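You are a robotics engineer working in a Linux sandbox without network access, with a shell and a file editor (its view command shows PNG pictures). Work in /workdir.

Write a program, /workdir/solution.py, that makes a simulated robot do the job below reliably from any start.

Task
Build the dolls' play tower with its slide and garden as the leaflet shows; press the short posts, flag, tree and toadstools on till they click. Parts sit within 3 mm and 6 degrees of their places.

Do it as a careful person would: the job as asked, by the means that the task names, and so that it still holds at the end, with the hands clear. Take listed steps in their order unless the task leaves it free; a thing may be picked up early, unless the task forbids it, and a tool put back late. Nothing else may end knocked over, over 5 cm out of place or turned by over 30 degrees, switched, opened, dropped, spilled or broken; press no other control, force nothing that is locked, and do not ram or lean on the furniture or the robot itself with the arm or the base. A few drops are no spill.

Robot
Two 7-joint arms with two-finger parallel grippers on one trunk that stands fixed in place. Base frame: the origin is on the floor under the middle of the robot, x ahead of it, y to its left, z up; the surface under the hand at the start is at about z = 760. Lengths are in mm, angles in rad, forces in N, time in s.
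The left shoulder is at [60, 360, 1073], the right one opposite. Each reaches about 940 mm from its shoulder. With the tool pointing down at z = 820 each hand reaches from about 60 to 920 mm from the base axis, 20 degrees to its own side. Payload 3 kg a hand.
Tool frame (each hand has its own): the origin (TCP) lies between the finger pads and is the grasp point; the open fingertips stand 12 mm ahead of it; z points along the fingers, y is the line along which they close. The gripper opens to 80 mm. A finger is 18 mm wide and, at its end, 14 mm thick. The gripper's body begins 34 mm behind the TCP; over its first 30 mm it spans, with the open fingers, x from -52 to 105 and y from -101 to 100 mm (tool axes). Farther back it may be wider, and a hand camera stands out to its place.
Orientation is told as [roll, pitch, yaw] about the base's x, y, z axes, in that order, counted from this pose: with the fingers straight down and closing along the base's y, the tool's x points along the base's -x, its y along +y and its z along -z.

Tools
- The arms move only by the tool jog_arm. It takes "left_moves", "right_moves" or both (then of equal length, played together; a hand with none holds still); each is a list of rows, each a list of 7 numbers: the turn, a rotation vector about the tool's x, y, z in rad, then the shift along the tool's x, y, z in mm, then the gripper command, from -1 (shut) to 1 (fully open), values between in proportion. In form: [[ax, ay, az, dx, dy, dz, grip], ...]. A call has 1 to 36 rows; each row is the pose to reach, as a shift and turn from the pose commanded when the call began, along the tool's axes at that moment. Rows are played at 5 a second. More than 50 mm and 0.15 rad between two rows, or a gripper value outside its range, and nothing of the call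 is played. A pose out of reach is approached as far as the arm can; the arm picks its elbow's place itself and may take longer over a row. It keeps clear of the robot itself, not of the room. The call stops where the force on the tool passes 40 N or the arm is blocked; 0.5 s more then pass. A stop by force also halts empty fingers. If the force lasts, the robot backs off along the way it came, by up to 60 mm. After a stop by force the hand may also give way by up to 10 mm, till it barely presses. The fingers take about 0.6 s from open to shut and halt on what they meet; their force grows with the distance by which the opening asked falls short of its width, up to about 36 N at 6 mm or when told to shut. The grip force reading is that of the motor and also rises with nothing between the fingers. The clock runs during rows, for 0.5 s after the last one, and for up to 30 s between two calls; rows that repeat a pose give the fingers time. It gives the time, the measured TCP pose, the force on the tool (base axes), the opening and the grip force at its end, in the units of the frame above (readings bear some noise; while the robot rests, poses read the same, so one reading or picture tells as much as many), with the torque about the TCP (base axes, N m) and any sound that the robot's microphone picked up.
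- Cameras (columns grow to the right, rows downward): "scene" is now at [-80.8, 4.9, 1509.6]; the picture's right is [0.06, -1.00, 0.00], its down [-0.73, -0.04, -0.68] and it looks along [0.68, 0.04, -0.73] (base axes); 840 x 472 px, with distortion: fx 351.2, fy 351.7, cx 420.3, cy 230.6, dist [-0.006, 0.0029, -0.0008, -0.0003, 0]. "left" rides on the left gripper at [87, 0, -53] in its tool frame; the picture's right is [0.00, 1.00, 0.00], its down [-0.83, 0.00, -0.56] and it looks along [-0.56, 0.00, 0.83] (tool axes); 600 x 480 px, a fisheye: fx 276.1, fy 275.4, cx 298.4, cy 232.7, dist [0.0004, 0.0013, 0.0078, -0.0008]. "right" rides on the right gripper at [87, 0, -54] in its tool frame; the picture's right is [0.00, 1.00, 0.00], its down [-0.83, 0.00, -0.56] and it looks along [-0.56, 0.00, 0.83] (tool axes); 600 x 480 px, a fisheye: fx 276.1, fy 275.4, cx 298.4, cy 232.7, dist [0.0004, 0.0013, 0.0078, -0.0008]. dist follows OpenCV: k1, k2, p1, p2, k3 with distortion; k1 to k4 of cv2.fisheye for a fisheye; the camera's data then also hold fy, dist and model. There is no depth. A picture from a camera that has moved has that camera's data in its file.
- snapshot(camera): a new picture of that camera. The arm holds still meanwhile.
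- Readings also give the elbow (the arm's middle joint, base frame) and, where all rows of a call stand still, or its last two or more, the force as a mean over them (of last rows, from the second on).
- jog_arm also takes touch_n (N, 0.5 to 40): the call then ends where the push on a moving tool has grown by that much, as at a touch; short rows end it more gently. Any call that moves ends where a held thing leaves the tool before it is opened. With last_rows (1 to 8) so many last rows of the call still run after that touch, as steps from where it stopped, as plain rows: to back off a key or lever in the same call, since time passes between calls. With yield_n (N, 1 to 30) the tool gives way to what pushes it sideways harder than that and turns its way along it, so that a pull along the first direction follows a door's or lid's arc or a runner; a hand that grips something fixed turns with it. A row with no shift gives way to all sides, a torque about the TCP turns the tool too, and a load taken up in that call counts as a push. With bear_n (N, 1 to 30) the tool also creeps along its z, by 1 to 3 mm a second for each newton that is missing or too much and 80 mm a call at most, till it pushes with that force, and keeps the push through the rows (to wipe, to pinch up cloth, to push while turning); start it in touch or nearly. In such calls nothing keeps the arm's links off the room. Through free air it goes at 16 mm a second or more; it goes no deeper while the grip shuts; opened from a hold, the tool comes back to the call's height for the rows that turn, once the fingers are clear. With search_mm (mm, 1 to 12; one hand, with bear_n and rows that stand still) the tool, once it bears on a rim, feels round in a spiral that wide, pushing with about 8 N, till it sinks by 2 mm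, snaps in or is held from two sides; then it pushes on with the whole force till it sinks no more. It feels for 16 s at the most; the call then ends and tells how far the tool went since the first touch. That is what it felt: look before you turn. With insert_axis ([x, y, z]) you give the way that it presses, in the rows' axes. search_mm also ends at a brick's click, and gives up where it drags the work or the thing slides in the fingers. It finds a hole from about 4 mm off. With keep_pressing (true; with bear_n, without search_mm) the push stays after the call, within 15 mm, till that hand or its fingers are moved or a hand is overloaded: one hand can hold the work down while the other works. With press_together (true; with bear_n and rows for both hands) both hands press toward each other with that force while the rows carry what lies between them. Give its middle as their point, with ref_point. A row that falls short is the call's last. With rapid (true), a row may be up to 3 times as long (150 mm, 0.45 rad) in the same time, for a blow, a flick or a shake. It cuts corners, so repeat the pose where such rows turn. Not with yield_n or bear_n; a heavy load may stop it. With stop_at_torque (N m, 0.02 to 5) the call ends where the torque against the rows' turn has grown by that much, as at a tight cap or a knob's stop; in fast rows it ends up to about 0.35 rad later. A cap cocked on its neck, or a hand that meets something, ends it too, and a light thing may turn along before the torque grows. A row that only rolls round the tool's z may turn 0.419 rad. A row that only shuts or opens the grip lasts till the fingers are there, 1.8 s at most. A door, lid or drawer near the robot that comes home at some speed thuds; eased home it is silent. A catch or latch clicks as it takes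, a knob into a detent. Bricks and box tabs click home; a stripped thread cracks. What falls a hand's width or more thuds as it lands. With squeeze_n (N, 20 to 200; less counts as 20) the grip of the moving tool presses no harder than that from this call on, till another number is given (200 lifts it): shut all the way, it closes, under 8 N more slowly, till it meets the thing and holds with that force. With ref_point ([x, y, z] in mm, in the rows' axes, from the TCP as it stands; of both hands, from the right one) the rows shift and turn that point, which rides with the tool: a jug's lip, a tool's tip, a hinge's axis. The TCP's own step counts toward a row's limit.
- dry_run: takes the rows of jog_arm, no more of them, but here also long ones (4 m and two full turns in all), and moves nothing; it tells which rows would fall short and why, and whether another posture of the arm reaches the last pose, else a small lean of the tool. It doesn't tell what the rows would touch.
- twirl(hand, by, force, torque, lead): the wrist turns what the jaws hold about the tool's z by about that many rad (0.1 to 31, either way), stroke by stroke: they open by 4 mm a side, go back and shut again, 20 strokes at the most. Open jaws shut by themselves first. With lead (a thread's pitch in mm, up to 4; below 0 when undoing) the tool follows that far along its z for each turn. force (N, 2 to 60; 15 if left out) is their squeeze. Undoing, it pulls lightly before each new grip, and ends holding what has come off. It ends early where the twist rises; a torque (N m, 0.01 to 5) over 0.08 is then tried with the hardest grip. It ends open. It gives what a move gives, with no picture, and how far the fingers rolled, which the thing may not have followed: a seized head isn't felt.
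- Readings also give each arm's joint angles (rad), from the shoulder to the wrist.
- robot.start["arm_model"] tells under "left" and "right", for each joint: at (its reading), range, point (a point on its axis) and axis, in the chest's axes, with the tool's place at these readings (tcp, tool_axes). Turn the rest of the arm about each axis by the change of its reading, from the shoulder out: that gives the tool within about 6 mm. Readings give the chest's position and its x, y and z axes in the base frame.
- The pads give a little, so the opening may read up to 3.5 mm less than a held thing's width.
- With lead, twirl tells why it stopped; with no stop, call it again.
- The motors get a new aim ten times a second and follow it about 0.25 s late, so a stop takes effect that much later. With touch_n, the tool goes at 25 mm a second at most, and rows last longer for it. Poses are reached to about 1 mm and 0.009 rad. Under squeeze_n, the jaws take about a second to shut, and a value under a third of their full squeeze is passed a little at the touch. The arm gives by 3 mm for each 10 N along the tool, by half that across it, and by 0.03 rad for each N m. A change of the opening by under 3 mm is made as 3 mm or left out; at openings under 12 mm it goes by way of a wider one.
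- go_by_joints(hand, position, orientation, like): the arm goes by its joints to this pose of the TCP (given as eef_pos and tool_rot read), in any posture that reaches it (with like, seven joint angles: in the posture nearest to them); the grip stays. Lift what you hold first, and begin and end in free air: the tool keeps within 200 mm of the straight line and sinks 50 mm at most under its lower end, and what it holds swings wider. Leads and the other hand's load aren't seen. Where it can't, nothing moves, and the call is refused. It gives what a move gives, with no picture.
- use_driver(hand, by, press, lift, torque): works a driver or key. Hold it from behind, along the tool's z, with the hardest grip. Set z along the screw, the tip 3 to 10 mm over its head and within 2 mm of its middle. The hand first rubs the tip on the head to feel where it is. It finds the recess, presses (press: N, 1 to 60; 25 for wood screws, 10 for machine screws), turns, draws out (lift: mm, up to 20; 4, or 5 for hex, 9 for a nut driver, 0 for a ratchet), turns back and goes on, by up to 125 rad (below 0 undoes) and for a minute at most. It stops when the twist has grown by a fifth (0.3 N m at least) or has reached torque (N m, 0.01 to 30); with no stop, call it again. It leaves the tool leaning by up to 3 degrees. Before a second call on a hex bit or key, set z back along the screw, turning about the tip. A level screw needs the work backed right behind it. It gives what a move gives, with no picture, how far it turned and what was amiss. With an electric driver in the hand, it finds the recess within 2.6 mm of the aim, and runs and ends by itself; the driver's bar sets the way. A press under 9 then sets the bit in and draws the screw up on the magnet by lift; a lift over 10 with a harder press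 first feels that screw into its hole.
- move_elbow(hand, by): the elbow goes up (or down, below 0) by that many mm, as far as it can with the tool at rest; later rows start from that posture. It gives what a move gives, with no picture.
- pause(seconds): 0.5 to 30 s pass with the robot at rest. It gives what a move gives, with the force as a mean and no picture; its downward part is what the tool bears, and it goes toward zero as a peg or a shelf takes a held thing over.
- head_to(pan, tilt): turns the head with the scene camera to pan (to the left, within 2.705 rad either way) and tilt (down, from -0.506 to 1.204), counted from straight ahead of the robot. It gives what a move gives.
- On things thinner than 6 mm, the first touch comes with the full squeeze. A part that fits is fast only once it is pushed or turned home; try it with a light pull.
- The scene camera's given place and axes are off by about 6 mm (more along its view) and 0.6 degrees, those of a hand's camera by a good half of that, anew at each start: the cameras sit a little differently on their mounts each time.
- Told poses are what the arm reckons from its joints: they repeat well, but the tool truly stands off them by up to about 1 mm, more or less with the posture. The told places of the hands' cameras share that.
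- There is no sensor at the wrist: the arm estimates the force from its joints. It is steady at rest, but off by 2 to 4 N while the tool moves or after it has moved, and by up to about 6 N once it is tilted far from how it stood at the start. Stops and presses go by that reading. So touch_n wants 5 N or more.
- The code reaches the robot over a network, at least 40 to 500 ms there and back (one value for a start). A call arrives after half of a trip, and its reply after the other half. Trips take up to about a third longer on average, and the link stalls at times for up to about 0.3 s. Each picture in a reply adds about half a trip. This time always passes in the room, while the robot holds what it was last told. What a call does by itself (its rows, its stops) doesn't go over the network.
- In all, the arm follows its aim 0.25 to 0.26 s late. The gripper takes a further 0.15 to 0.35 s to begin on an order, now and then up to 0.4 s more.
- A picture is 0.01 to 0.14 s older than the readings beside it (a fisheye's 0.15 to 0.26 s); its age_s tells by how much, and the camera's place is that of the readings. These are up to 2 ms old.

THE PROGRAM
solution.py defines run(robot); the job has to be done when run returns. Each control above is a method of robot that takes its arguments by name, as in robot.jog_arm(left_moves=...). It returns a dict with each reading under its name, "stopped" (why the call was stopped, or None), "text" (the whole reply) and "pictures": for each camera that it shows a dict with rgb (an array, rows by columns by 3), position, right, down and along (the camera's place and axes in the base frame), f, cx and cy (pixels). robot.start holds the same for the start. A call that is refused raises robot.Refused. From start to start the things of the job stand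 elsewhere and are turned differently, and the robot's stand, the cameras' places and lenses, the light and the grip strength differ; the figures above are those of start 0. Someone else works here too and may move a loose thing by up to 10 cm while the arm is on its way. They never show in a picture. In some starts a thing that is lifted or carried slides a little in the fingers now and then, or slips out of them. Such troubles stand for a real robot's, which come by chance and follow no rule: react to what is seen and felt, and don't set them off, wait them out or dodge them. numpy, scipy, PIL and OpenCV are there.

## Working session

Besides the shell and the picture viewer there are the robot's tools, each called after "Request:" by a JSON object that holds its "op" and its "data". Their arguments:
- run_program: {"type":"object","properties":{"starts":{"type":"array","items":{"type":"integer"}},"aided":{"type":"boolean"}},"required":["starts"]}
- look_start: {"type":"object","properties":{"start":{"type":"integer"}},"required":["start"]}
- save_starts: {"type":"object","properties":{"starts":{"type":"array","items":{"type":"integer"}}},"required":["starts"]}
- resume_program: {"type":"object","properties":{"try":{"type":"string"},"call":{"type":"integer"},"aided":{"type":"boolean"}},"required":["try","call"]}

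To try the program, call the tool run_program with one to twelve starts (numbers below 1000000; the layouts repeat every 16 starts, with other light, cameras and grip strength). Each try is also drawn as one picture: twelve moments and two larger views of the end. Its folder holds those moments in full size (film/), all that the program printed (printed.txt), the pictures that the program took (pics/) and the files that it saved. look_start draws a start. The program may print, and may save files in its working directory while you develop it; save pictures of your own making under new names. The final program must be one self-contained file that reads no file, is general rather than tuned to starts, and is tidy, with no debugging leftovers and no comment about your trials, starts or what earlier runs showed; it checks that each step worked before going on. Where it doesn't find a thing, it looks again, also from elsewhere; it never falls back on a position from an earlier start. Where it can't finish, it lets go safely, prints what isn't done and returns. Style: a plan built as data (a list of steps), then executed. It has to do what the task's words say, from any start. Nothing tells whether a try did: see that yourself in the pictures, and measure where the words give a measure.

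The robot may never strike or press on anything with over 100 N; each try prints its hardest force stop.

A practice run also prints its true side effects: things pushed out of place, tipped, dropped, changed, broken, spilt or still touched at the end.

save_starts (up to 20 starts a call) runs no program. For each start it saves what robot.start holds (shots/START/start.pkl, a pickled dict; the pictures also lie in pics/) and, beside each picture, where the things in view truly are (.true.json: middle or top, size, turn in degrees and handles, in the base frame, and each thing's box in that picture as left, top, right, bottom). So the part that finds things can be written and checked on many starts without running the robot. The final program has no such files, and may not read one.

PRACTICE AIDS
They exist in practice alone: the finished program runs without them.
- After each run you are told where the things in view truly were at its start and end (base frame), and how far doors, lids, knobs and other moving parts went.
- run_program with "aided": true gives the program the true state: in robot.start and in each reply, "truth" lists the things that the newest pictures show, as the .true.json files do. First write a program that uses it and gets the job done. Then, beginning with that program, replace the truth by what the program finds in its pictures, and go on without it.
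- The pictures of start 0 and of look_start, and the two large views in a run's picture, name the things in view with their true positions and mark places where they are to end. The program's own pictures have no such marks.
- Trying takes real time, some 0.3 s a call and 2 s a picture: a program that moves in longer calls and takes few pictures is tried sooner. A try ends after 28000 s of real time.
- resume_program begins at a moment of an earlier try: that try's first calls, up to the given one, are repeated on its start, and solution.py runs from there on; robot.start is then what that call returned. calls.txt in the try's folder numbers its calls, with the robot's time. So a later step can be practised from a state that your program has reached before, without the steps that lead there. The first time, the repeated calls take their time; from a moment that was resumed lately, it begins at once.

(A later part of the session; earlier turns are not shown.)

```bash
cd /workdir; cat dev/ends.py; cat dev/chk.py; python dev/ends.py 067; ls runs/067_start174 runs/067_start174/film; ls runs/067_start174/pics | tail -40; tail -40 runs/067_start174/calls.txt | cut -c1-200
```

```text
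import sys,glob,cv2,numpy as np
ims=[]
for d in sorted(glob.glob(f'/workdir/runs/{sys.argv[1]}_start*')):
    fs=sorted(glob.glob(d+'/pics/*.png')+glob.glob(d+'/pics/*.jpg'))[-4:]
    pair=[]
    for f in (fs[1],fs[3]):
        im=cv2.imread(f)[::-1,::-1]
        im=cv2.resize(np.ascontiguousarray(im[90:420,120:480]),(400,366),interpolation=cv2.INTER_CUBIC)
        cv2.putText(im,d.split('start')[1],(5,22),0,.8,(0,0,255),2); ims.append(im)
ims+=[np.zeros_like(ims[0])]*(-len(ims)%4)
cv2.imwrite('/workdir/pics/v.png',np.vstack([np.hstack(ims[i:i+4]) for i in range(0,len(ims),4)]))
"""offsets of the true end places (pasted) from their places on the plate"""
import numpy as np,sys
NOM={'sand':[(-38,22,90)],'post':[(-78,-18,0),(-78,62,0),(2,-18,0),(2,62,0)],'deck':[(-38,22,90)],'slide':[(63.6,22,360)],'ladder':[(-101,22,360,180)],
     'rail':[(-38,-21,180),(-38,65,180)],'roof':[(-38,22,90)],'flag':[(-31,22,360)],'trunk':[(92,-52,0)]}
for line in sys.stdin:
    if not line.strip(): continue
    name,*items=line.split('|'); px,py,pa=map(float,items[0].split()); c,s=np.cos(np.radians(pa)),np.sin(np.radians(pa)); out=[]
    for it in items[1:]:
        k,x,y,a=it.split(); dx,dy=float(x)-px,float(y)-py; u,v=c*dx+s*dy,-s*dx+c*dy
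        n=min(NOM[k],key=lambda n:np.hypot(u-n[0],v-n[1])); d=np.hypot(u-n[0],v-n[1])
        t=(float(a)-pa-(n[3] if len(n)>3 else 0)+n[2]/2)%n[2]-n[2]/2 if n[2] else 0
        out.append((d,abs(t),k))
    print(name,'worst mm',max(out)[2],round(max(out)[0],1),'worst deg',max(o[1] for o in out),[f'{k}:{d:.1f}' for d,t,k in out])
runs/067_start174:
calls.txt
film
film.png
pics
printed.txt
solution.py

runs/067_start174/film:
00_0s.png
01_50s.png
02_85s.png
03_169s.png
04_213s.png
05_304s.png
06_389s.png
07_547s.png
08_682s.png
09_942s.png
10_1106s.png
11_1283s.png
575_right.json
575_right.png
577_right.json
577_right.png
579_right.json
579_right.png
591_right.json
591_right.png
593_right.json
593_right.png
595_right.json
595_right.png
597_right.json
597_right.png
602_right.json
602_right.png
604_right.json
604_right.png
606_right.json
606_right.png
614_right.json
614_right.png
616_right.json
616_right.png
620_left.json
620_left.png
622_left.json
622_left.png
624_left.json
624_left.png
626_left.json
626_left.png
629_left.json
629_left.png
631_left.json
631_left.png
633_left.json
633_left.png
635_left.json
635_left.png
547 1188.9 s snapshot
548 1192.1 s jog_arm
549 1194.0 s jog_arm
550 1195.6 s jog_arm
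551 1198.7 s jog_arm
552 1198.8 s snapshot
553 1201.8 s jog_arm
554 1201.9 s snapshot
555 1203.9 s jog_arm
556 1204.0 s snapshot
557 1206.2 s jog_arm
558 1209.0 s jog_arm
559 1212.0 s jog_arm
560 1212.9 s jog_arm
561 1214.5 s jog_arm
562 1215.7 s jog_arm
563 1218.5 s jog_arm
564 1218.6 s snapshot
565 1222.8 s jog_arm
566 1222.9 s snapshot
567 1230.0 s jog_arm
568 1234.5 s jog_arm
569 1234.6 s snapshot
570 1238.1 s jog_arm
571 1238.2 s snapshot
572 1245.0 s jog_arm
573 1245.1 s snapshot
574 1249.9 s jog_arm
575 1250.0 s snapshot
576 1259.5 s jog_arm
577 1260.5 s jog_arm
578 1260.7 s snapshot
579 1264.2 s jog_arm
580 1264.3 s snapshot
581 1268.2 s jog_arm
582 1268.3 s snapshot
583 1272.5 s jog_arm
584 1272.6 s snapshot
585 1281.1 s jog_arm
586 1282.5 s jog_arm
```

```bash
cd /workdir && cat src/g_survey.py; sed -n 1,430p src/e_table.py
```

```text
# ---------------------------------------------------------------------------
# Moving about and looking
# ---------------------------------------------------------------------------

# Views round a place: the spin and tilt of the hand (degrees) and the camera's distance.
CALIBRATION_VIEWS = [(0, 0, 260), (75, 25, 215), (0, -18, 290), (-85, 5, 250), (-170, 32, 200), (-170, 0, 250)]
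SEARCH_VIEWS = [(75, 0, 210), (0, 5, 210), (-85, 0, 210), (-170, 10, 210)]
# Where the hands look out from, ahead and to their own side: at first, and if that was not enough.
LOOKOUTS, MORE_LOOKOUTS = [(540, 330), (620, 110)], [(760, 330), (420, 200)]
# Where a hand looks at a tray from: ahead of its middle, to the hand's own side and above the table.
TRAY_VIEWS = [(-100, -30, 220), (-30, 110, 290), (120, 90, 290), (90, -40, 220)]
# With more parts missing than this, the survey is made afresh.
FEW_PARTS = 3
# The pictures tell the table's height no better than this; within it, the told height holds.
HEIGHT_DOUBT = 3.5
# How far the tool may truly stand from its told pose.
POSTURE_SLACK = (0.6, 0.6, 0.6, 0.0015, 0.0015, 0.0015)


class Surveyor:
    """Moves the hands freely and keeps the table's state up to date."""

    def __init__(self, robot):
        self.arms = [Arm(robot, "left"), Arm(robot, "right")]
        self.table = Table()
        self.hold = None

    def upright(self, arm, x, y, height):
        """The pose with the fingers down at a height above the table, as nearly as the arm reaches."""
        return arm.drawn_in(arm.posed(np.array([x, y, self.table.height + height]), -UP, 0.0))

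    def cross(self, arm, goal):
        hold = self.hold
        arm.raise_elbow()
        if hold and hold.arm is arm:
            arm.move(Planner(self.table, hold.part).route(arm, goal, hold.width, hold.load), 30)
        else:
            arm.move(Planner(self.table).route(arm, goal, arm.opening), 38)
        arm.raise_elbow()

    def travel(self, arm, goal):
        """Takes a hand, with what it holds, to a pose in free air, and first unwinds the arm high up if it needs that."""
        if arm.wound:
            neutral = self.upright(arm, NEUTRAL_HAND[0], arm.side * NEUTRAL_HAND[1], 380)
            with suppress(Trouble):
                self.cross(arm, neutral)
            with suppress(Trouble):
                if arm.pose[2, 3] > neutral[2, 3] - 80:
                    arm.unwind(neutral)
        self.cross(arm, goal)

    def look(self, arm):
        view = arm.look()
        if self.hold:
            self.hold.part.pose = self.hold.pose
        return view

    def glance(self, arm, pose):
        """A view from a pose, or from as near to it as the hand gets."""
        planner = Planner(self.table)
        for _ in range(12):
            if min(planner.room(arm, pose, FULL_OPENING)) > 20 + 40 * bool(self.hold):
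                break
            pose = arm.drawn_in(shift(z=20) @ pose)
        with suppress(Trouble):
            self.travel(arm, pose)
        return self.look(arm)

    def look_round(self, arm, place, outlooks):
        self.call_up(arm)
        return [self.glance(arm, arm.outlook(place, away, spin * DEG, tilt * DEG)) for spin, tilt, away in outlooks]

    def park(self, arm):
        rest = self.upright(arm, PARKED_HAND[0], arm.side * PARKED_HAND[1], 340)
        if distance(arm.pose, rest) > 20:
            self.travel(arm, rest)

    def call_up(self, arm):
        """Gets the other hand out of the way."""
        for other in self.arms:
            if other is not arm:
                self.park(other)

    def nearest_arm(self, place):
        return self.hold.arm if self.hold else min(self.arms, key=lambda arm: np.linalg.norm(arm.shoulder - place))

    def look_out(self, lookouts):
        views = []
        for x, y in lookouts:
            for arm in sorted(self.arms, key=lambda arm: -abs(arm.pose[1, 3])):
                if abs(y) < 250:
                    self.call_up(arm)
                views.append(self.glance(arm, self.upright(arm, x, arm.side * y, 330)))
        return views

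    def find_base(self, find, views):
        """Lets a function find the plate or the trays in the views, adding more views if it does not."""
        if not find(views):
            views += self.look_out(MORE_LOOKOUTS)
            find(views)

    def calibrate(self, arm, views):
        """Finds how the camera really sits on the hand, from the finger pads and the plate in these views."""
        table = self.table
        for leeway, reaches in ((3.0, (20, 12, 6, 3)), (0.02, (4, 3, 2))):
            plate, mount = table.level(table.plate.pose), arm.mount
            sights = table.sights(views, PLATE, plate)
            pads = [(view, pad, "dark", []) for view in views for pad in OPEN_PADS]

            def poses_at(values):
                camera, moved = arm.camera @ mount @ nudge(values[:6]), varied(PLATE, plate, values[6:12])
                slack = dict(zip(views, values[12:].reshape(-1, 6)))
                seen = {view: inverse(view.tool @ nudge(slack[view]) @ camera) @ moved for view in views}
                return [seen[sight[0]] for sight in sights] + [inverse(camera)] * len(pads)

            sigmas = (3, 3, 4, 0.007, 0.007, 0.007) + (8, 8, leeway, 0.001, 0.001, 0.05) + POSTURE_SLACK * len(views)
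            result = fit(sights + pads, poses_at, sigmas, reaches)
            if result.share < 0.65:
                raise Trouble("the views of the plate do not agree")
            arm.mount = mount @ nudge(result.values[:6])
            table.plate.pose = varied(PLATE, plate, result.values[6:12])
            if abs(result.values[8]) > HEIGHT_DOUBT:
                table.height = table.plate.pose[2, 3]
        trace(arm.name, arm.mount[:3, 3], rotation_vector(arm.mount) / DEG, round(result.share, 2), table.plate.pose[:3, 3])

    def view_tray(self, tray):
        (x, y, _), arm = tray.middle, self.nearest_arm(tray.middle)
        self.call_up(arm)
        views = [self.glance(arm, self.upright(arm, x + ahead, y + arm.side * outward, height))
                 for ahead, outward, height in TRAY_VIEWS]
        self.table.measure_tray(views, tray)
        return views

    def take_stock(self, tray_views):
        """Adds the parts of the kit that show best on the trays, clear of the rims."""
        table = self.table
        for kind, _ in KIT:
            found = [(result.score, pose) for tray, views in tray_views.items()
                     for pose, result in table.search(views, kind, tray.covers) if tray.outside(pose[:3, 3]) < -10]
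            for _, pose in sorted(found, key=lambda option: -option[0]):
                if table.missing(kind) and not table.overlaps(kind, pose):
                    table.parts.append(Thing(kind, pose))

    def survey(self):
        """Finds the plate, the trays, the parts and what stands round them."""
        table, views = self.table, self.look_out(LOOKOUTS)
        self.find_base(table.find_plate, views)
        if not table.plate:
            raise Trouble("the plate is not to be seen")
        for arm in self.arms:
            views += self.look_round(arm, table.plate.middle, CALIBRATION_VIEWS)
            self.calibrate(arm, views[-len(CALIBRATION_VIEWS):])
        self.find_base(table.find_trays, views)
        tray_views = {tray: self.view_tray(tray) for tray in sorted(table.trays, key=lambda tray: tray.middle[1])}
        self.take_stock(tray_views)
        views = sum(tray_views.values(), views)
        table.map_clutter(views)
        table.map_bare_spots(views)
        table.holders = [(part.kind, part.pose) for part in table.parts if part.kind.holder]

    def prepare(self):
        """Surveys the table, afresh if the views do not agree or much is missing. The rest counts as lost."""
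        for attempts_left in (2, 1, 0):
            self.table = table = Table()
            try:
                self.survey()
                if sum(table.missing(kind) for kind, _ in KIT) <= FEW_PARTS:
                    break
            except Trouble as trouble:
                if not attempts_left:
                    raise
                print(f"survey: {trouble}")
        for kind, _ in KIT:
            table.parts += [Thing(kind, shift(*table.plate.middle[:2], 0), lost=True) for _ in range(table.missing(kind))]

    def search_at(self, place):
        views = self.look_round(self.nearest_arm(place), place, SEARCH_VIEWS)
        for view in views:
            view.narrow_white = True
        for tray in self.table.trays:
            if tray.outside(place) < 40:
                self.table.measure_tray(views, tray)
        return views

    def seek(self, thing, place, tried):
        """Looks for a lost thing round a place, and more closely where there is a sign of it. Gives the views if it is found."""
        table = self.table
        views = self.search_at(place)
        pose, result = table.fitted(views, thing.kind, thing.pose, without=thing)
        if result.sure and table.accept(thing, pose, result):
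            trace("still there", thing.kind.name)
            return views
        if thing is table.plate:
            return any(table.accept(thing, *found) for found in table.search(views, PLATE)) and views
        if not thing.kind.pale:
            for pose, result in table.search(views, thing.kind, around(place, 200), without=thing):
                if result.sure and result.share > 0.75 and table.accept(thing, pose, result):
                    trace("upright", thing.kind.name, pose[:3, 3], round(result.share, 2))
                    return views
        for spot in table.clues(views, thing, place):
            if all(np.linalg.norm(spot - other) > 15 for other in tried):
                tried.append(spot)
                close = views if np.linalg.norm((spot - place)[:2]) < 45 else self.search_at(spot)
                if table.locate(close, thing, spot):
                    return close
        return None

    def find(self, thing):
        """Looks for a lost thing round its last place, then wherever the hands go, and last for a faint sign where it was."""
        table, tried = self.table, []
        sides = [table.plate.middle + offset for offset in ([-220, 170, 0], [-220, -170, 0], [130, 0, 0])]
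        places = [base.middle for base in table.trays + [table.plate]] + sides
        places.sort(key=lambda place: np.linalg.norm(place - thing.middle))
        ways_to_rest = [(PARKED_HAND[0] + 40, arm.side * (PARKED_HAND[1] - 70), 0) for arm in self.arms]
        thing.searches += 1
        for x, y, _ in [thing.middle] + places + ways_to_rest:
            views = self.seek(thing, np.array([x, y, table.height + 20]), tried)
            if views:
                with suppress(Changed):
                    table.review(views[1], self.others(thing))
                return
        views = self.search_at(np.array([*thing.middle[:2], table.height + 20]))
        pose, result = table.fitted(views, thing.kind, thing.pose, without=thing)
        trace("faint", thing.kind.name, round(result.share, 2), round(result.filled, 2), round(result.matched))
        if result.faint:
            table.accept(thing, pose, result)

    def others(self, *without):
        """The things on the table, but for these and what is held."""
        return [thing for thing in self.table.things if thing not in without and not (self.hold and thing is self.hold.part)]


# ---------------------------------------------------------------------------
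# What lies on the table, as far as the pictures have shown it
# ---------------------------------------------------------------------------

# How far a thing may be expected from its pose: shifts along x, y, z and turns about them.
LYING = (6, 6, 1.0, 0.003, 0.003, 0.12)
SEATED = (1, 1, 4, 0.02, 0.02, 0.05)
ANYHOW = (6, 6, 6, 0.15, 0.15, 0.15)
# Paper and light on the table can pass for a pale part, but only with a lower score than this.
PALE_SCORE = 290


@dataclass(eq=False)
class Thing:
    kind: Kind
    pose: np.ndarray
    doubt: float = 6.0        # how far off the pose may be
    step: Step = None         # the step that built it in
    clicked: bool = False
    askew: bool = False       # whether it has clicked in pointing another way than it should
    lost: bool = False
    laid_out: bool = False    # whether a hand has laid it where it is
    searches: int = 0
    missed_from: list = field(default_factory=list)   # the camera's places from which it did not show as expected

    def miss(self, view):
        """Takes it for lost, unless a view from the same place has raised that alarm before. Tells whether it does."""
        eye = view.pose[:3, 3]
        self.lost = all(np.linalg.norm(eye - other) > 30 for other in self.missed_from)
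        self.missed_from.append(eye)
        return self.lost

    @property
    def middle(self):
        return apply(self.pose, self.kind.solid.middle)

    def outside(self, points):
        """How far the points lie beside the thing's outline on the table; below 0 within it."""
        return (np.abs(apply(inverse(self.pose), points)[..., :2]) - self.kind.solid.high[:2]).max(-1)

    def covers(self, points):
        return self.outside(points) < 0


def varied(kind, pose, values):
    """The pose, shifted and turned about the kind's middle along the axes in which it is given."""
    middle = apply(pose, kind.solid.middle)
    return shift(*middle) @ nudge(values) @ shift(*-middle) @ pose


def offset_between(kind, pose, other):
    """The distance and the angle between two poses of a kind, leaving out the turns that do not change it."""
    gap = float(np.linalg.norm(apply(pose, kind.solid.middle) - apply(other, kind.solid.middle)))
    if not kind.folds:
        return gap, lean(inverse(pose) @ other)
    return gap, min(angle_between(pose @ alike, other) for alike in kind.turns)


def aligned(kind, pose, like):
    """Of the poses in which the kind looks the same as at pose, the one that is turned most nearly as like is."""
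    if kind.folds:
        return min((pose @ alike for alike in kind.turns), key=lambda option: angle_between(option, like))
    between = inverse(pose) @ like
    return pose @ turn(z=math.atan2(between[1, 0] - between[0, 1], between[0, 0] + between[1, 1]))


def rivals(kind, scored, most):
    """The best of the (score, pose) guesses that are turned unlike each other."""
    scored, chosen = sorted(scored, key=lambda guess: -guess[0]), []
    for score, pose in scored:
        if len(chosen) == most or chosen and score < 0.6 * scored[0][0]:
            break
        if all(offset_between(kind, pose, rival)[1] > 0.45 for rival in chosen):
            chosen.append(pose)
    return chosen


class Table:
    def __init__(self):
        self.height = 760.0
        self.plate = None
        self.trays, self.parts = [], []
        self.clutter = np.zeros((0, 3), np.float32)
        self.bare_spots, self.holders = [], []

    @property
    def things(self):
        return self.parts + [self.plate] * (self.plate is not None)
< truncated lines 321-413 >
...nd((PLATE_HOLES, "dark", None))
            looks += [(part.step.shape, part.kind.colour, part) for part in self.parts if part.step and part.kind is SHORT_POST]
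        return [(view, shape, colour, self.blockers(view, kind, pose, itself)) for view in views for shape, colour, itself in looks]

    def fitted(self, views, kind, pose, sigmas=LYING, reaches=(6, 3, 2), without=None):
        """The pose near the given one that the views show, and how well they do."""
        sights = self.sights(views, kind, pose, without)
        to_cameras = [inverse(sight[0].pose) for sight in sights]

        def poses_at(values):
            moved = varied(kind, pose, values)
            return [to_camera @ moved for to_camera in to_cameras]

        result = fit(sights, poses_at, sigmas, reaches)
        return varied(kind, pose, result.values), result

    def overlaps(self, kind, pose, without=None, leeway=0.03):
        """Whether a kind at this pose would be in the same place as a known thing."""
        points = apply(pose, kind.solid.surface[::5])
        middle = apply(pose, kind.solid.middle)
        for thing in self.trays if kind is TRAY else self.parts:
            apart = np.linalg.norm(thing.middle - middle)
            if thing is without or thing.lost or apart > thing.kind.solid.radius + kind.solid.radius:
                continue
            within = (thing.kind.solid.gap(apply(inverse(thing.pose), points)) < -1).mean()
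            if apart < 10 or within > (0.03 if thing.kind.colour == kind.colour else leeway):
                return True
        return False

    def search(self, views, kind, allowed=None, rest=None, without=None):
        """Yields the poses at which the views show the kind at rest, best guess first; allowed picks the places to try."""
        if kind in (TRAY, PLATE):
            found, reaches = flat_guesses(views, kind, self.height), (16, 10, 5, 3, 2)
        else:
            found, reaches = guesses(views, kind, shift(z=kind.raised) if rest is None else rest, self.floor, allowed), (8, 5, 3, 2)
        found.sort(key=lambda guess: -guess[0])
        for _ in range(10):
            if not found or found[0][0] < 0.15:
                return
            place = apply(found[0][1], kind.solid.middle)
            here = [np.linalg.norm(apply(pose, kind.solid.middle) - place) < 0.6 * kind.solid.radius for _, pose in found]
            fits = [self.fitted(views, kind, pose, reaches=reaches, without=without)
                    for pose in rivals(kind, list(compress(found, here)), 4)]
            found = [guess for guess, near in zip(found, here) if not near]
            pose, result = max(fits, key=lambda pair: pair[1].score)
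            shows = result.faint and result.filled > 0.62 if kind in (TRAY, PLATE) else result.good and result.filled > 0.7
            if shows and result.matched > 25 and not self.overlaps(kind, pose, without):
                yield pose, result

    def find_plate(self, views):
        self.plate = next((Thing(PLATE, pose) for pose, _ in self.search(views, PLATE)), None)
        return self.plate is not None

    def find_trays(self, views):
        self.trays = []
        for pose, _ in islice(self.search(views, TRAY), TRAY_COUNT):
            self.trays.append(Thing(TRAY, pose))
        return len(self.trays) == TRAY_COUNT

    def free_depths(self, view, thing):
        """How far off a lost thing would show in each direction of a view: up to other parts, but not before like ones."""
        depths = np.full(view.coarse_rays.shape[:2], 2000, np.float32)
        for part in self.parts:
            if not part.lost:
                reached = view.depths(part.kind.solid, part.pose)
                depths = np.minimum(depths, np.where(np.isfinite(reached) & (part.kind.colour == thing.kind.colour), 0, reached))
        return view.enlarged(cv2.erode(depths, np.ones((2, 2))))

    def clues(self, views, thing, place):
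        """Lists the spots round a place where the views show the colour of a lost part, the likeliest first."""
        radius = thing.kind.looks[0][0].radius
        step = float(np.clip(radius / 8, 4, 8))
        cells = level_grid(step)
        allowed = around(place, 240)(cells) & (self.beyond_work(cells) < 110)
        if not allowed.any():
            return []
        cells, allowed = (array[np.ix_(allowed.any(1), allowed.any(0))] for array in (cells, allowed))
        grid = cells[:, :, None] + np.outer(self.height + np.arange(4, 240, step), UP)
        points, votes, voters = grid[allowed], 0, 0
        for view in views:
            local = apply(inverse(view.pose), points)
            pixels = view.pixels(local)
            shown = sample(view.open_part, pixels) * (np.linalg.norm(local, axis=-1) < sample(self.free_depths(view, thing), pixels))
            votes, voters = votes + shown * sample(cv2.dilate(view.likely(thing.kind.colour), None), pixels), voters + shown
        filled = np.zeros(grid.shape[:3], np.float32)
        filled[allowed] = (votes > 1.5) * (votes > 0.7 * voters) * votes * (points[..., 2] > self.floor(points) + 1)
        density = ndimage.gaussian_filter(filled, radius / 3 / step) - ndimage.gaussian_filter(filled, radius / step)
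        density /= 1 + np.linalg.norm((grid - thing.middle)[..., :2], axis=-1) / 300
        spots, evidence, weights = [], grid[filled > 0], filled[filled > 0]
        while len(spots) < 3 and density.max() > 0.01:
            spot = grid[np.unravel_index(density.argmax(), density.shape)]
            density[np.linalg.norm(grid - spot, axis=-1) < radius + 15] = 0
            for _ in range(3):
                spot = np.average(evidence, axis=0, weights=weights * (np.linalg.norm(evidence - spot, axis=1) < 1.2 * radius) + 1e-9)
            if all(np.linalg.norm(spot - other) > 15 for other in spots):
                spots.append(spot)
        return spots

    def locate(self, views, thing, spot):
        """Seeks a lost part at a spot, however it may be turned. Tells whether it was found.

        A weak sign of a pale part counts only once a whole search has found no strong one.
        """
        kind, found, masked = thing.kind, [], [copy(view) for view in views]
        for view in masked:
            view.open_part = view.open_part * (self.free_depths(view, thing) > np.linalg.norm(spot - view.pose[:3, 3]))
        for pose in rivals(kind, guesses_at(masked, kind, spot), 10):
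            for reaches in ((12, 8, 5), (5, 3, 2)):
                pose, result = self.fitted(views, kind, pose, ANYHOW, reaches, thing)
            found.append((result.score, pose, result))
            rest, middle = kind.toppled(pose), apply(pose, kind.solid.middle)
            floor, base = self.floor(middle[None])[0], middle[2] - apply(rest, kind.solid.middle)[2]
            pose, result = self.fitted(views, kind, shift(*middle[:2], floor if base < floor + 4 else base) @ rest, without=thing)
            found.append((result.score * (1.3 if lean(pose) < 0.05 else 1.2), pose, result))
        trace("locate", kind.name, spot.round(), *[f"| {s:.0f} {p[:3, 3].round()} {lean(p) / DEG:.0f} {r.share:.2f} {r.filled:.2f}" for s, p, r in sorted(found, key=lambda o: -o[0])[:3]])
        score, pose, result = max(found, key=lambda option: option[0])
        weak = kind.pale and score < PALE_SCORE
        return result.good and (not weak or thing.searches > 1) and self.accept(thing, pose, result)

    def supported(self, thing, pose):
        """Whether the thing at this pose would rest on something."""
        points = apply(pose, thing.kind.solid.surface)
        return (points[:, 2].min() > self.height - 4 and ((points[:, 2] - self.floor(points)).min() < 10
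                or cKDTree(self.obstacles([thing])).query(points)[0].min() < 6))

    def accept(self, thing, pose, result):
        """Takes the pose for a lost thing if enough of it shows and it could lie so. Tells whether that is the case."""
        crowded = thing is not self.plate and self.overlaps(thing.kind, pose, thing, 0.2 if result.sure else 0.03)
        if result.matched < 60 or crowded or not self.supported(thing, pose):
            return False
        self.update(thing, pose, 3.0)
        return True

    def update(self, thing, pose, doubt):
        thing.doubt, thing.lost, thing.searches = doubt, False, 0
        if thing.kind.two_faced and pose[2, 2] < 0:
            pose = pose @ shift(z=thing.kind.solid.high[2]) @ turn(x=math.pi)
        if thing is self.plate:
            self.move_plate(pose)
        else:
            thing.pose = aligned(thing.kind, pose, thing.pose)

    def follow(self, view, thing):
        """Brings a thing's pose up to date from a view. Tells whether it is not where it was."""
        kind, sight = thing.kind, view.pose[:3, 3] - thing.middle
        doubt = 2 + sight @ sight / (60 * max(sight[2], 1))
        if doubt > 14:
            return False
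        pose, result = self.fitted([view], kind, thing.pose, reaches=(10, 5, 3, 2), without=thing)
        if result.sought < (250 if thing is self.plate else 50):
            return False
        if not result.sure and result.filled < 0.75:
            rest = shift(*-thing.pose[:2, 3], -self.floor(thing.middle[None])[0]) @ thing.pose
            for other, better in islice(self.search([view], kind, around(thing.middle, 130), rest, thing), 1):
                if better.sure and better.share > result.share + 0.15 and thing.miss(view):
                    trace("elsewhere", kind.name, (other - thing.pose)[:3, 3], round(result.share, 2), round(result.filled, 2), round(better.share, 2))
                    if result.filled < 0.45 and not kind.pale:
                        self.update(thing, other, doubt)
                        thing.lost = True
                    return True
        if not result.good:
            trace("unsure", kind.name, round(result.share, 2), round(result.filled, 2), round(result.sought), round(doubt))
            return result.filled < 0.45 and result.sought > 80 and doubt < 10 and thing.miss(view)
        gap, angle = offset_between(kind, thing.pose, pose)
        moved = gap > doubt + thing.doubt or (angle > 0.2 and result.sure)
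        if moved:
            trace("moved", kind.name, (pose - thing.pose)[:3, 3], round(angle, 2), round(result.share, 2), round(doubt))
        if moved or doubt < 1.2 * thing.doubt:
            self.update(thing, pose, doubt)
        return moved

    def review(self, view, things):
        """Follows those of the things that are loose, and raises Changed if one of them has been moved."""
        moved = [thing.kind.name for thing in things if not (thing.step or thing.lost) and self.follow(view, thing)]
        if moved:
            raise Changed(f"not where it was: {', '.join(moved)}")

    def seat(self, step):
        return self.plate.pose @ step.seat

    def sits(self, part, step):
        """Whether the part is in the step's seat. One that has clicked there is taken to be home."""
        seat = self.seat(step)
        x, y, z = part.middle - apply(seat, part.kind.solid.middle)
        gap, angle = offset_between(part.kind, part.pose, seat)
        near = gap < 12 if part.clicked else math.hypot(x, y) < 3.5 and -6 < z < 2.5 and angle < 0.1
        return part.kind is step.kind and not part.lost and near

    def perched(self, views, part, seat, pose):
        """The measured pose of a part, unless it is a railing under one end of which too much of the deck shows."""
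        gaps = []
        for view in views if part.kind is RAILING and not self.roofed else []:
            facing = unit(apply(inverse(seat), view.pose[:3, 3]))[1]
            points = apply(inverse(view.pose) @ seat, RAILING_ENDS * [1, np.sign(facing), 1])
            upper, pixels = points[RAILING_ENDS[..., 2] > 9], view.pixels(points)
            clear = unhidden(unit(upper), np.linalg.norm(upper, axis=1), self.blockers(view, RAILING, seat, part))
            if abs(facing) > 0.25 and clear.all() and view.shows(pixels).all():
                gaps.append(sample(view.likely(DECK.colour), pixels).mean(1) * np.ptp(RAILING_ENDS[..., 2]))
        trace("gaps", *gaps) if gaps else None  # dev
        gaps = np.mean(gaps or [(0, 0)], axis=0)
        return seat @ RAILING_PERCHES[gaps.argmax()] if np.ptp(gaps) > 3 or gaps.max() > 6.5 else pose

    def blocks(self, part, step):
        """Whether a part lies where the step's part has to come down."""
        points = apply(inverse(self.seat(step)) @ part.pose, part.kind.solid.surface)
        return any(step.kind.solid.gap(points - UP * height).min() < 2 for height in (0, step.travel, 2 * step.travel))

    def depth(self, part):
        """How deep the part stands in one of its seats."""
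        offsets = [(step, (part.pose - self.seat(step))[:3, 3]) for step in PLAN if step.kind is part.kind]
        return max([step.travel - z for step, (x, y, z) in offsets if math.hypot(x, y) < 6 and z > -6] + [0.0])

    def free_spots(self, part):
        """Lists (cost, place) on the bare table where the part could be put, best first."""
        others = np.array([other.middle[:2] for other in self.parts if other is not part])
        found = [((max(170 - np.linalg.norm(others - spot[:2], axis=1).min(), 0) / 30) ** 2
                  + (np.linalg.norm(spot - self.plate.middle) / 300) ** 2, spot) for spot in self.bare_spots]
        return sorted(found, key=lambda pair: pair[0])

    def stands(self, part):
        """Lists (cost, pose, depth) where the part could be set aside upright, on the table or in a holder."""
        kind = part.kind
        if kind.stands:
            yaws = np.arange(0, 2 * math.pi / kind.folds, math.pi / 2) if kind.folds else [0]
            return [(cost, shift(*spot) @ turn(z=yaw), 0.0) for cost, spot in self.free_spots(part) for yaw in yaws][:20]
        return [(4.0, pose, HOLDER_DEPTH) for held, pose in self.holders
                if held is kind and all(other is part or distance(other.pose, pose) > 20 for other in self.parts)]

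    def measure_tray(self, views, tray):
        """Brings a tray's pose up to date, with its holders."""
        pose, result = self.fitted(views, TRAY, self.level(tray.pose), reaches=(16, 8, 5, 3))
        trace("tray", result.values.round(2), round(result.share, 2), round(result.matched))
        if result.share > 0.3:
            moved = self.level(pose) @ inverse(tray.pose)
            self.holders = [(kind, moved @ at if tray.covers(at[:3, 3]) else at) for kind, at in self.holders]
            tray.pose = self.level(pose)

    def move_plate(self, pose):
        """Takes a new pose of the plate, with what is built on it."""
        pose = self.level(pose)
        for part in self.parts:
            if part.step:
                part.pose = pose @ inverse(self.plate.pose) @ part.pose
        self.plate.pose = pose


def around(place, radius):
    return lambda points: np.linalg.norm(points[..., :2] - place[:2], axis=-1) < radius
```

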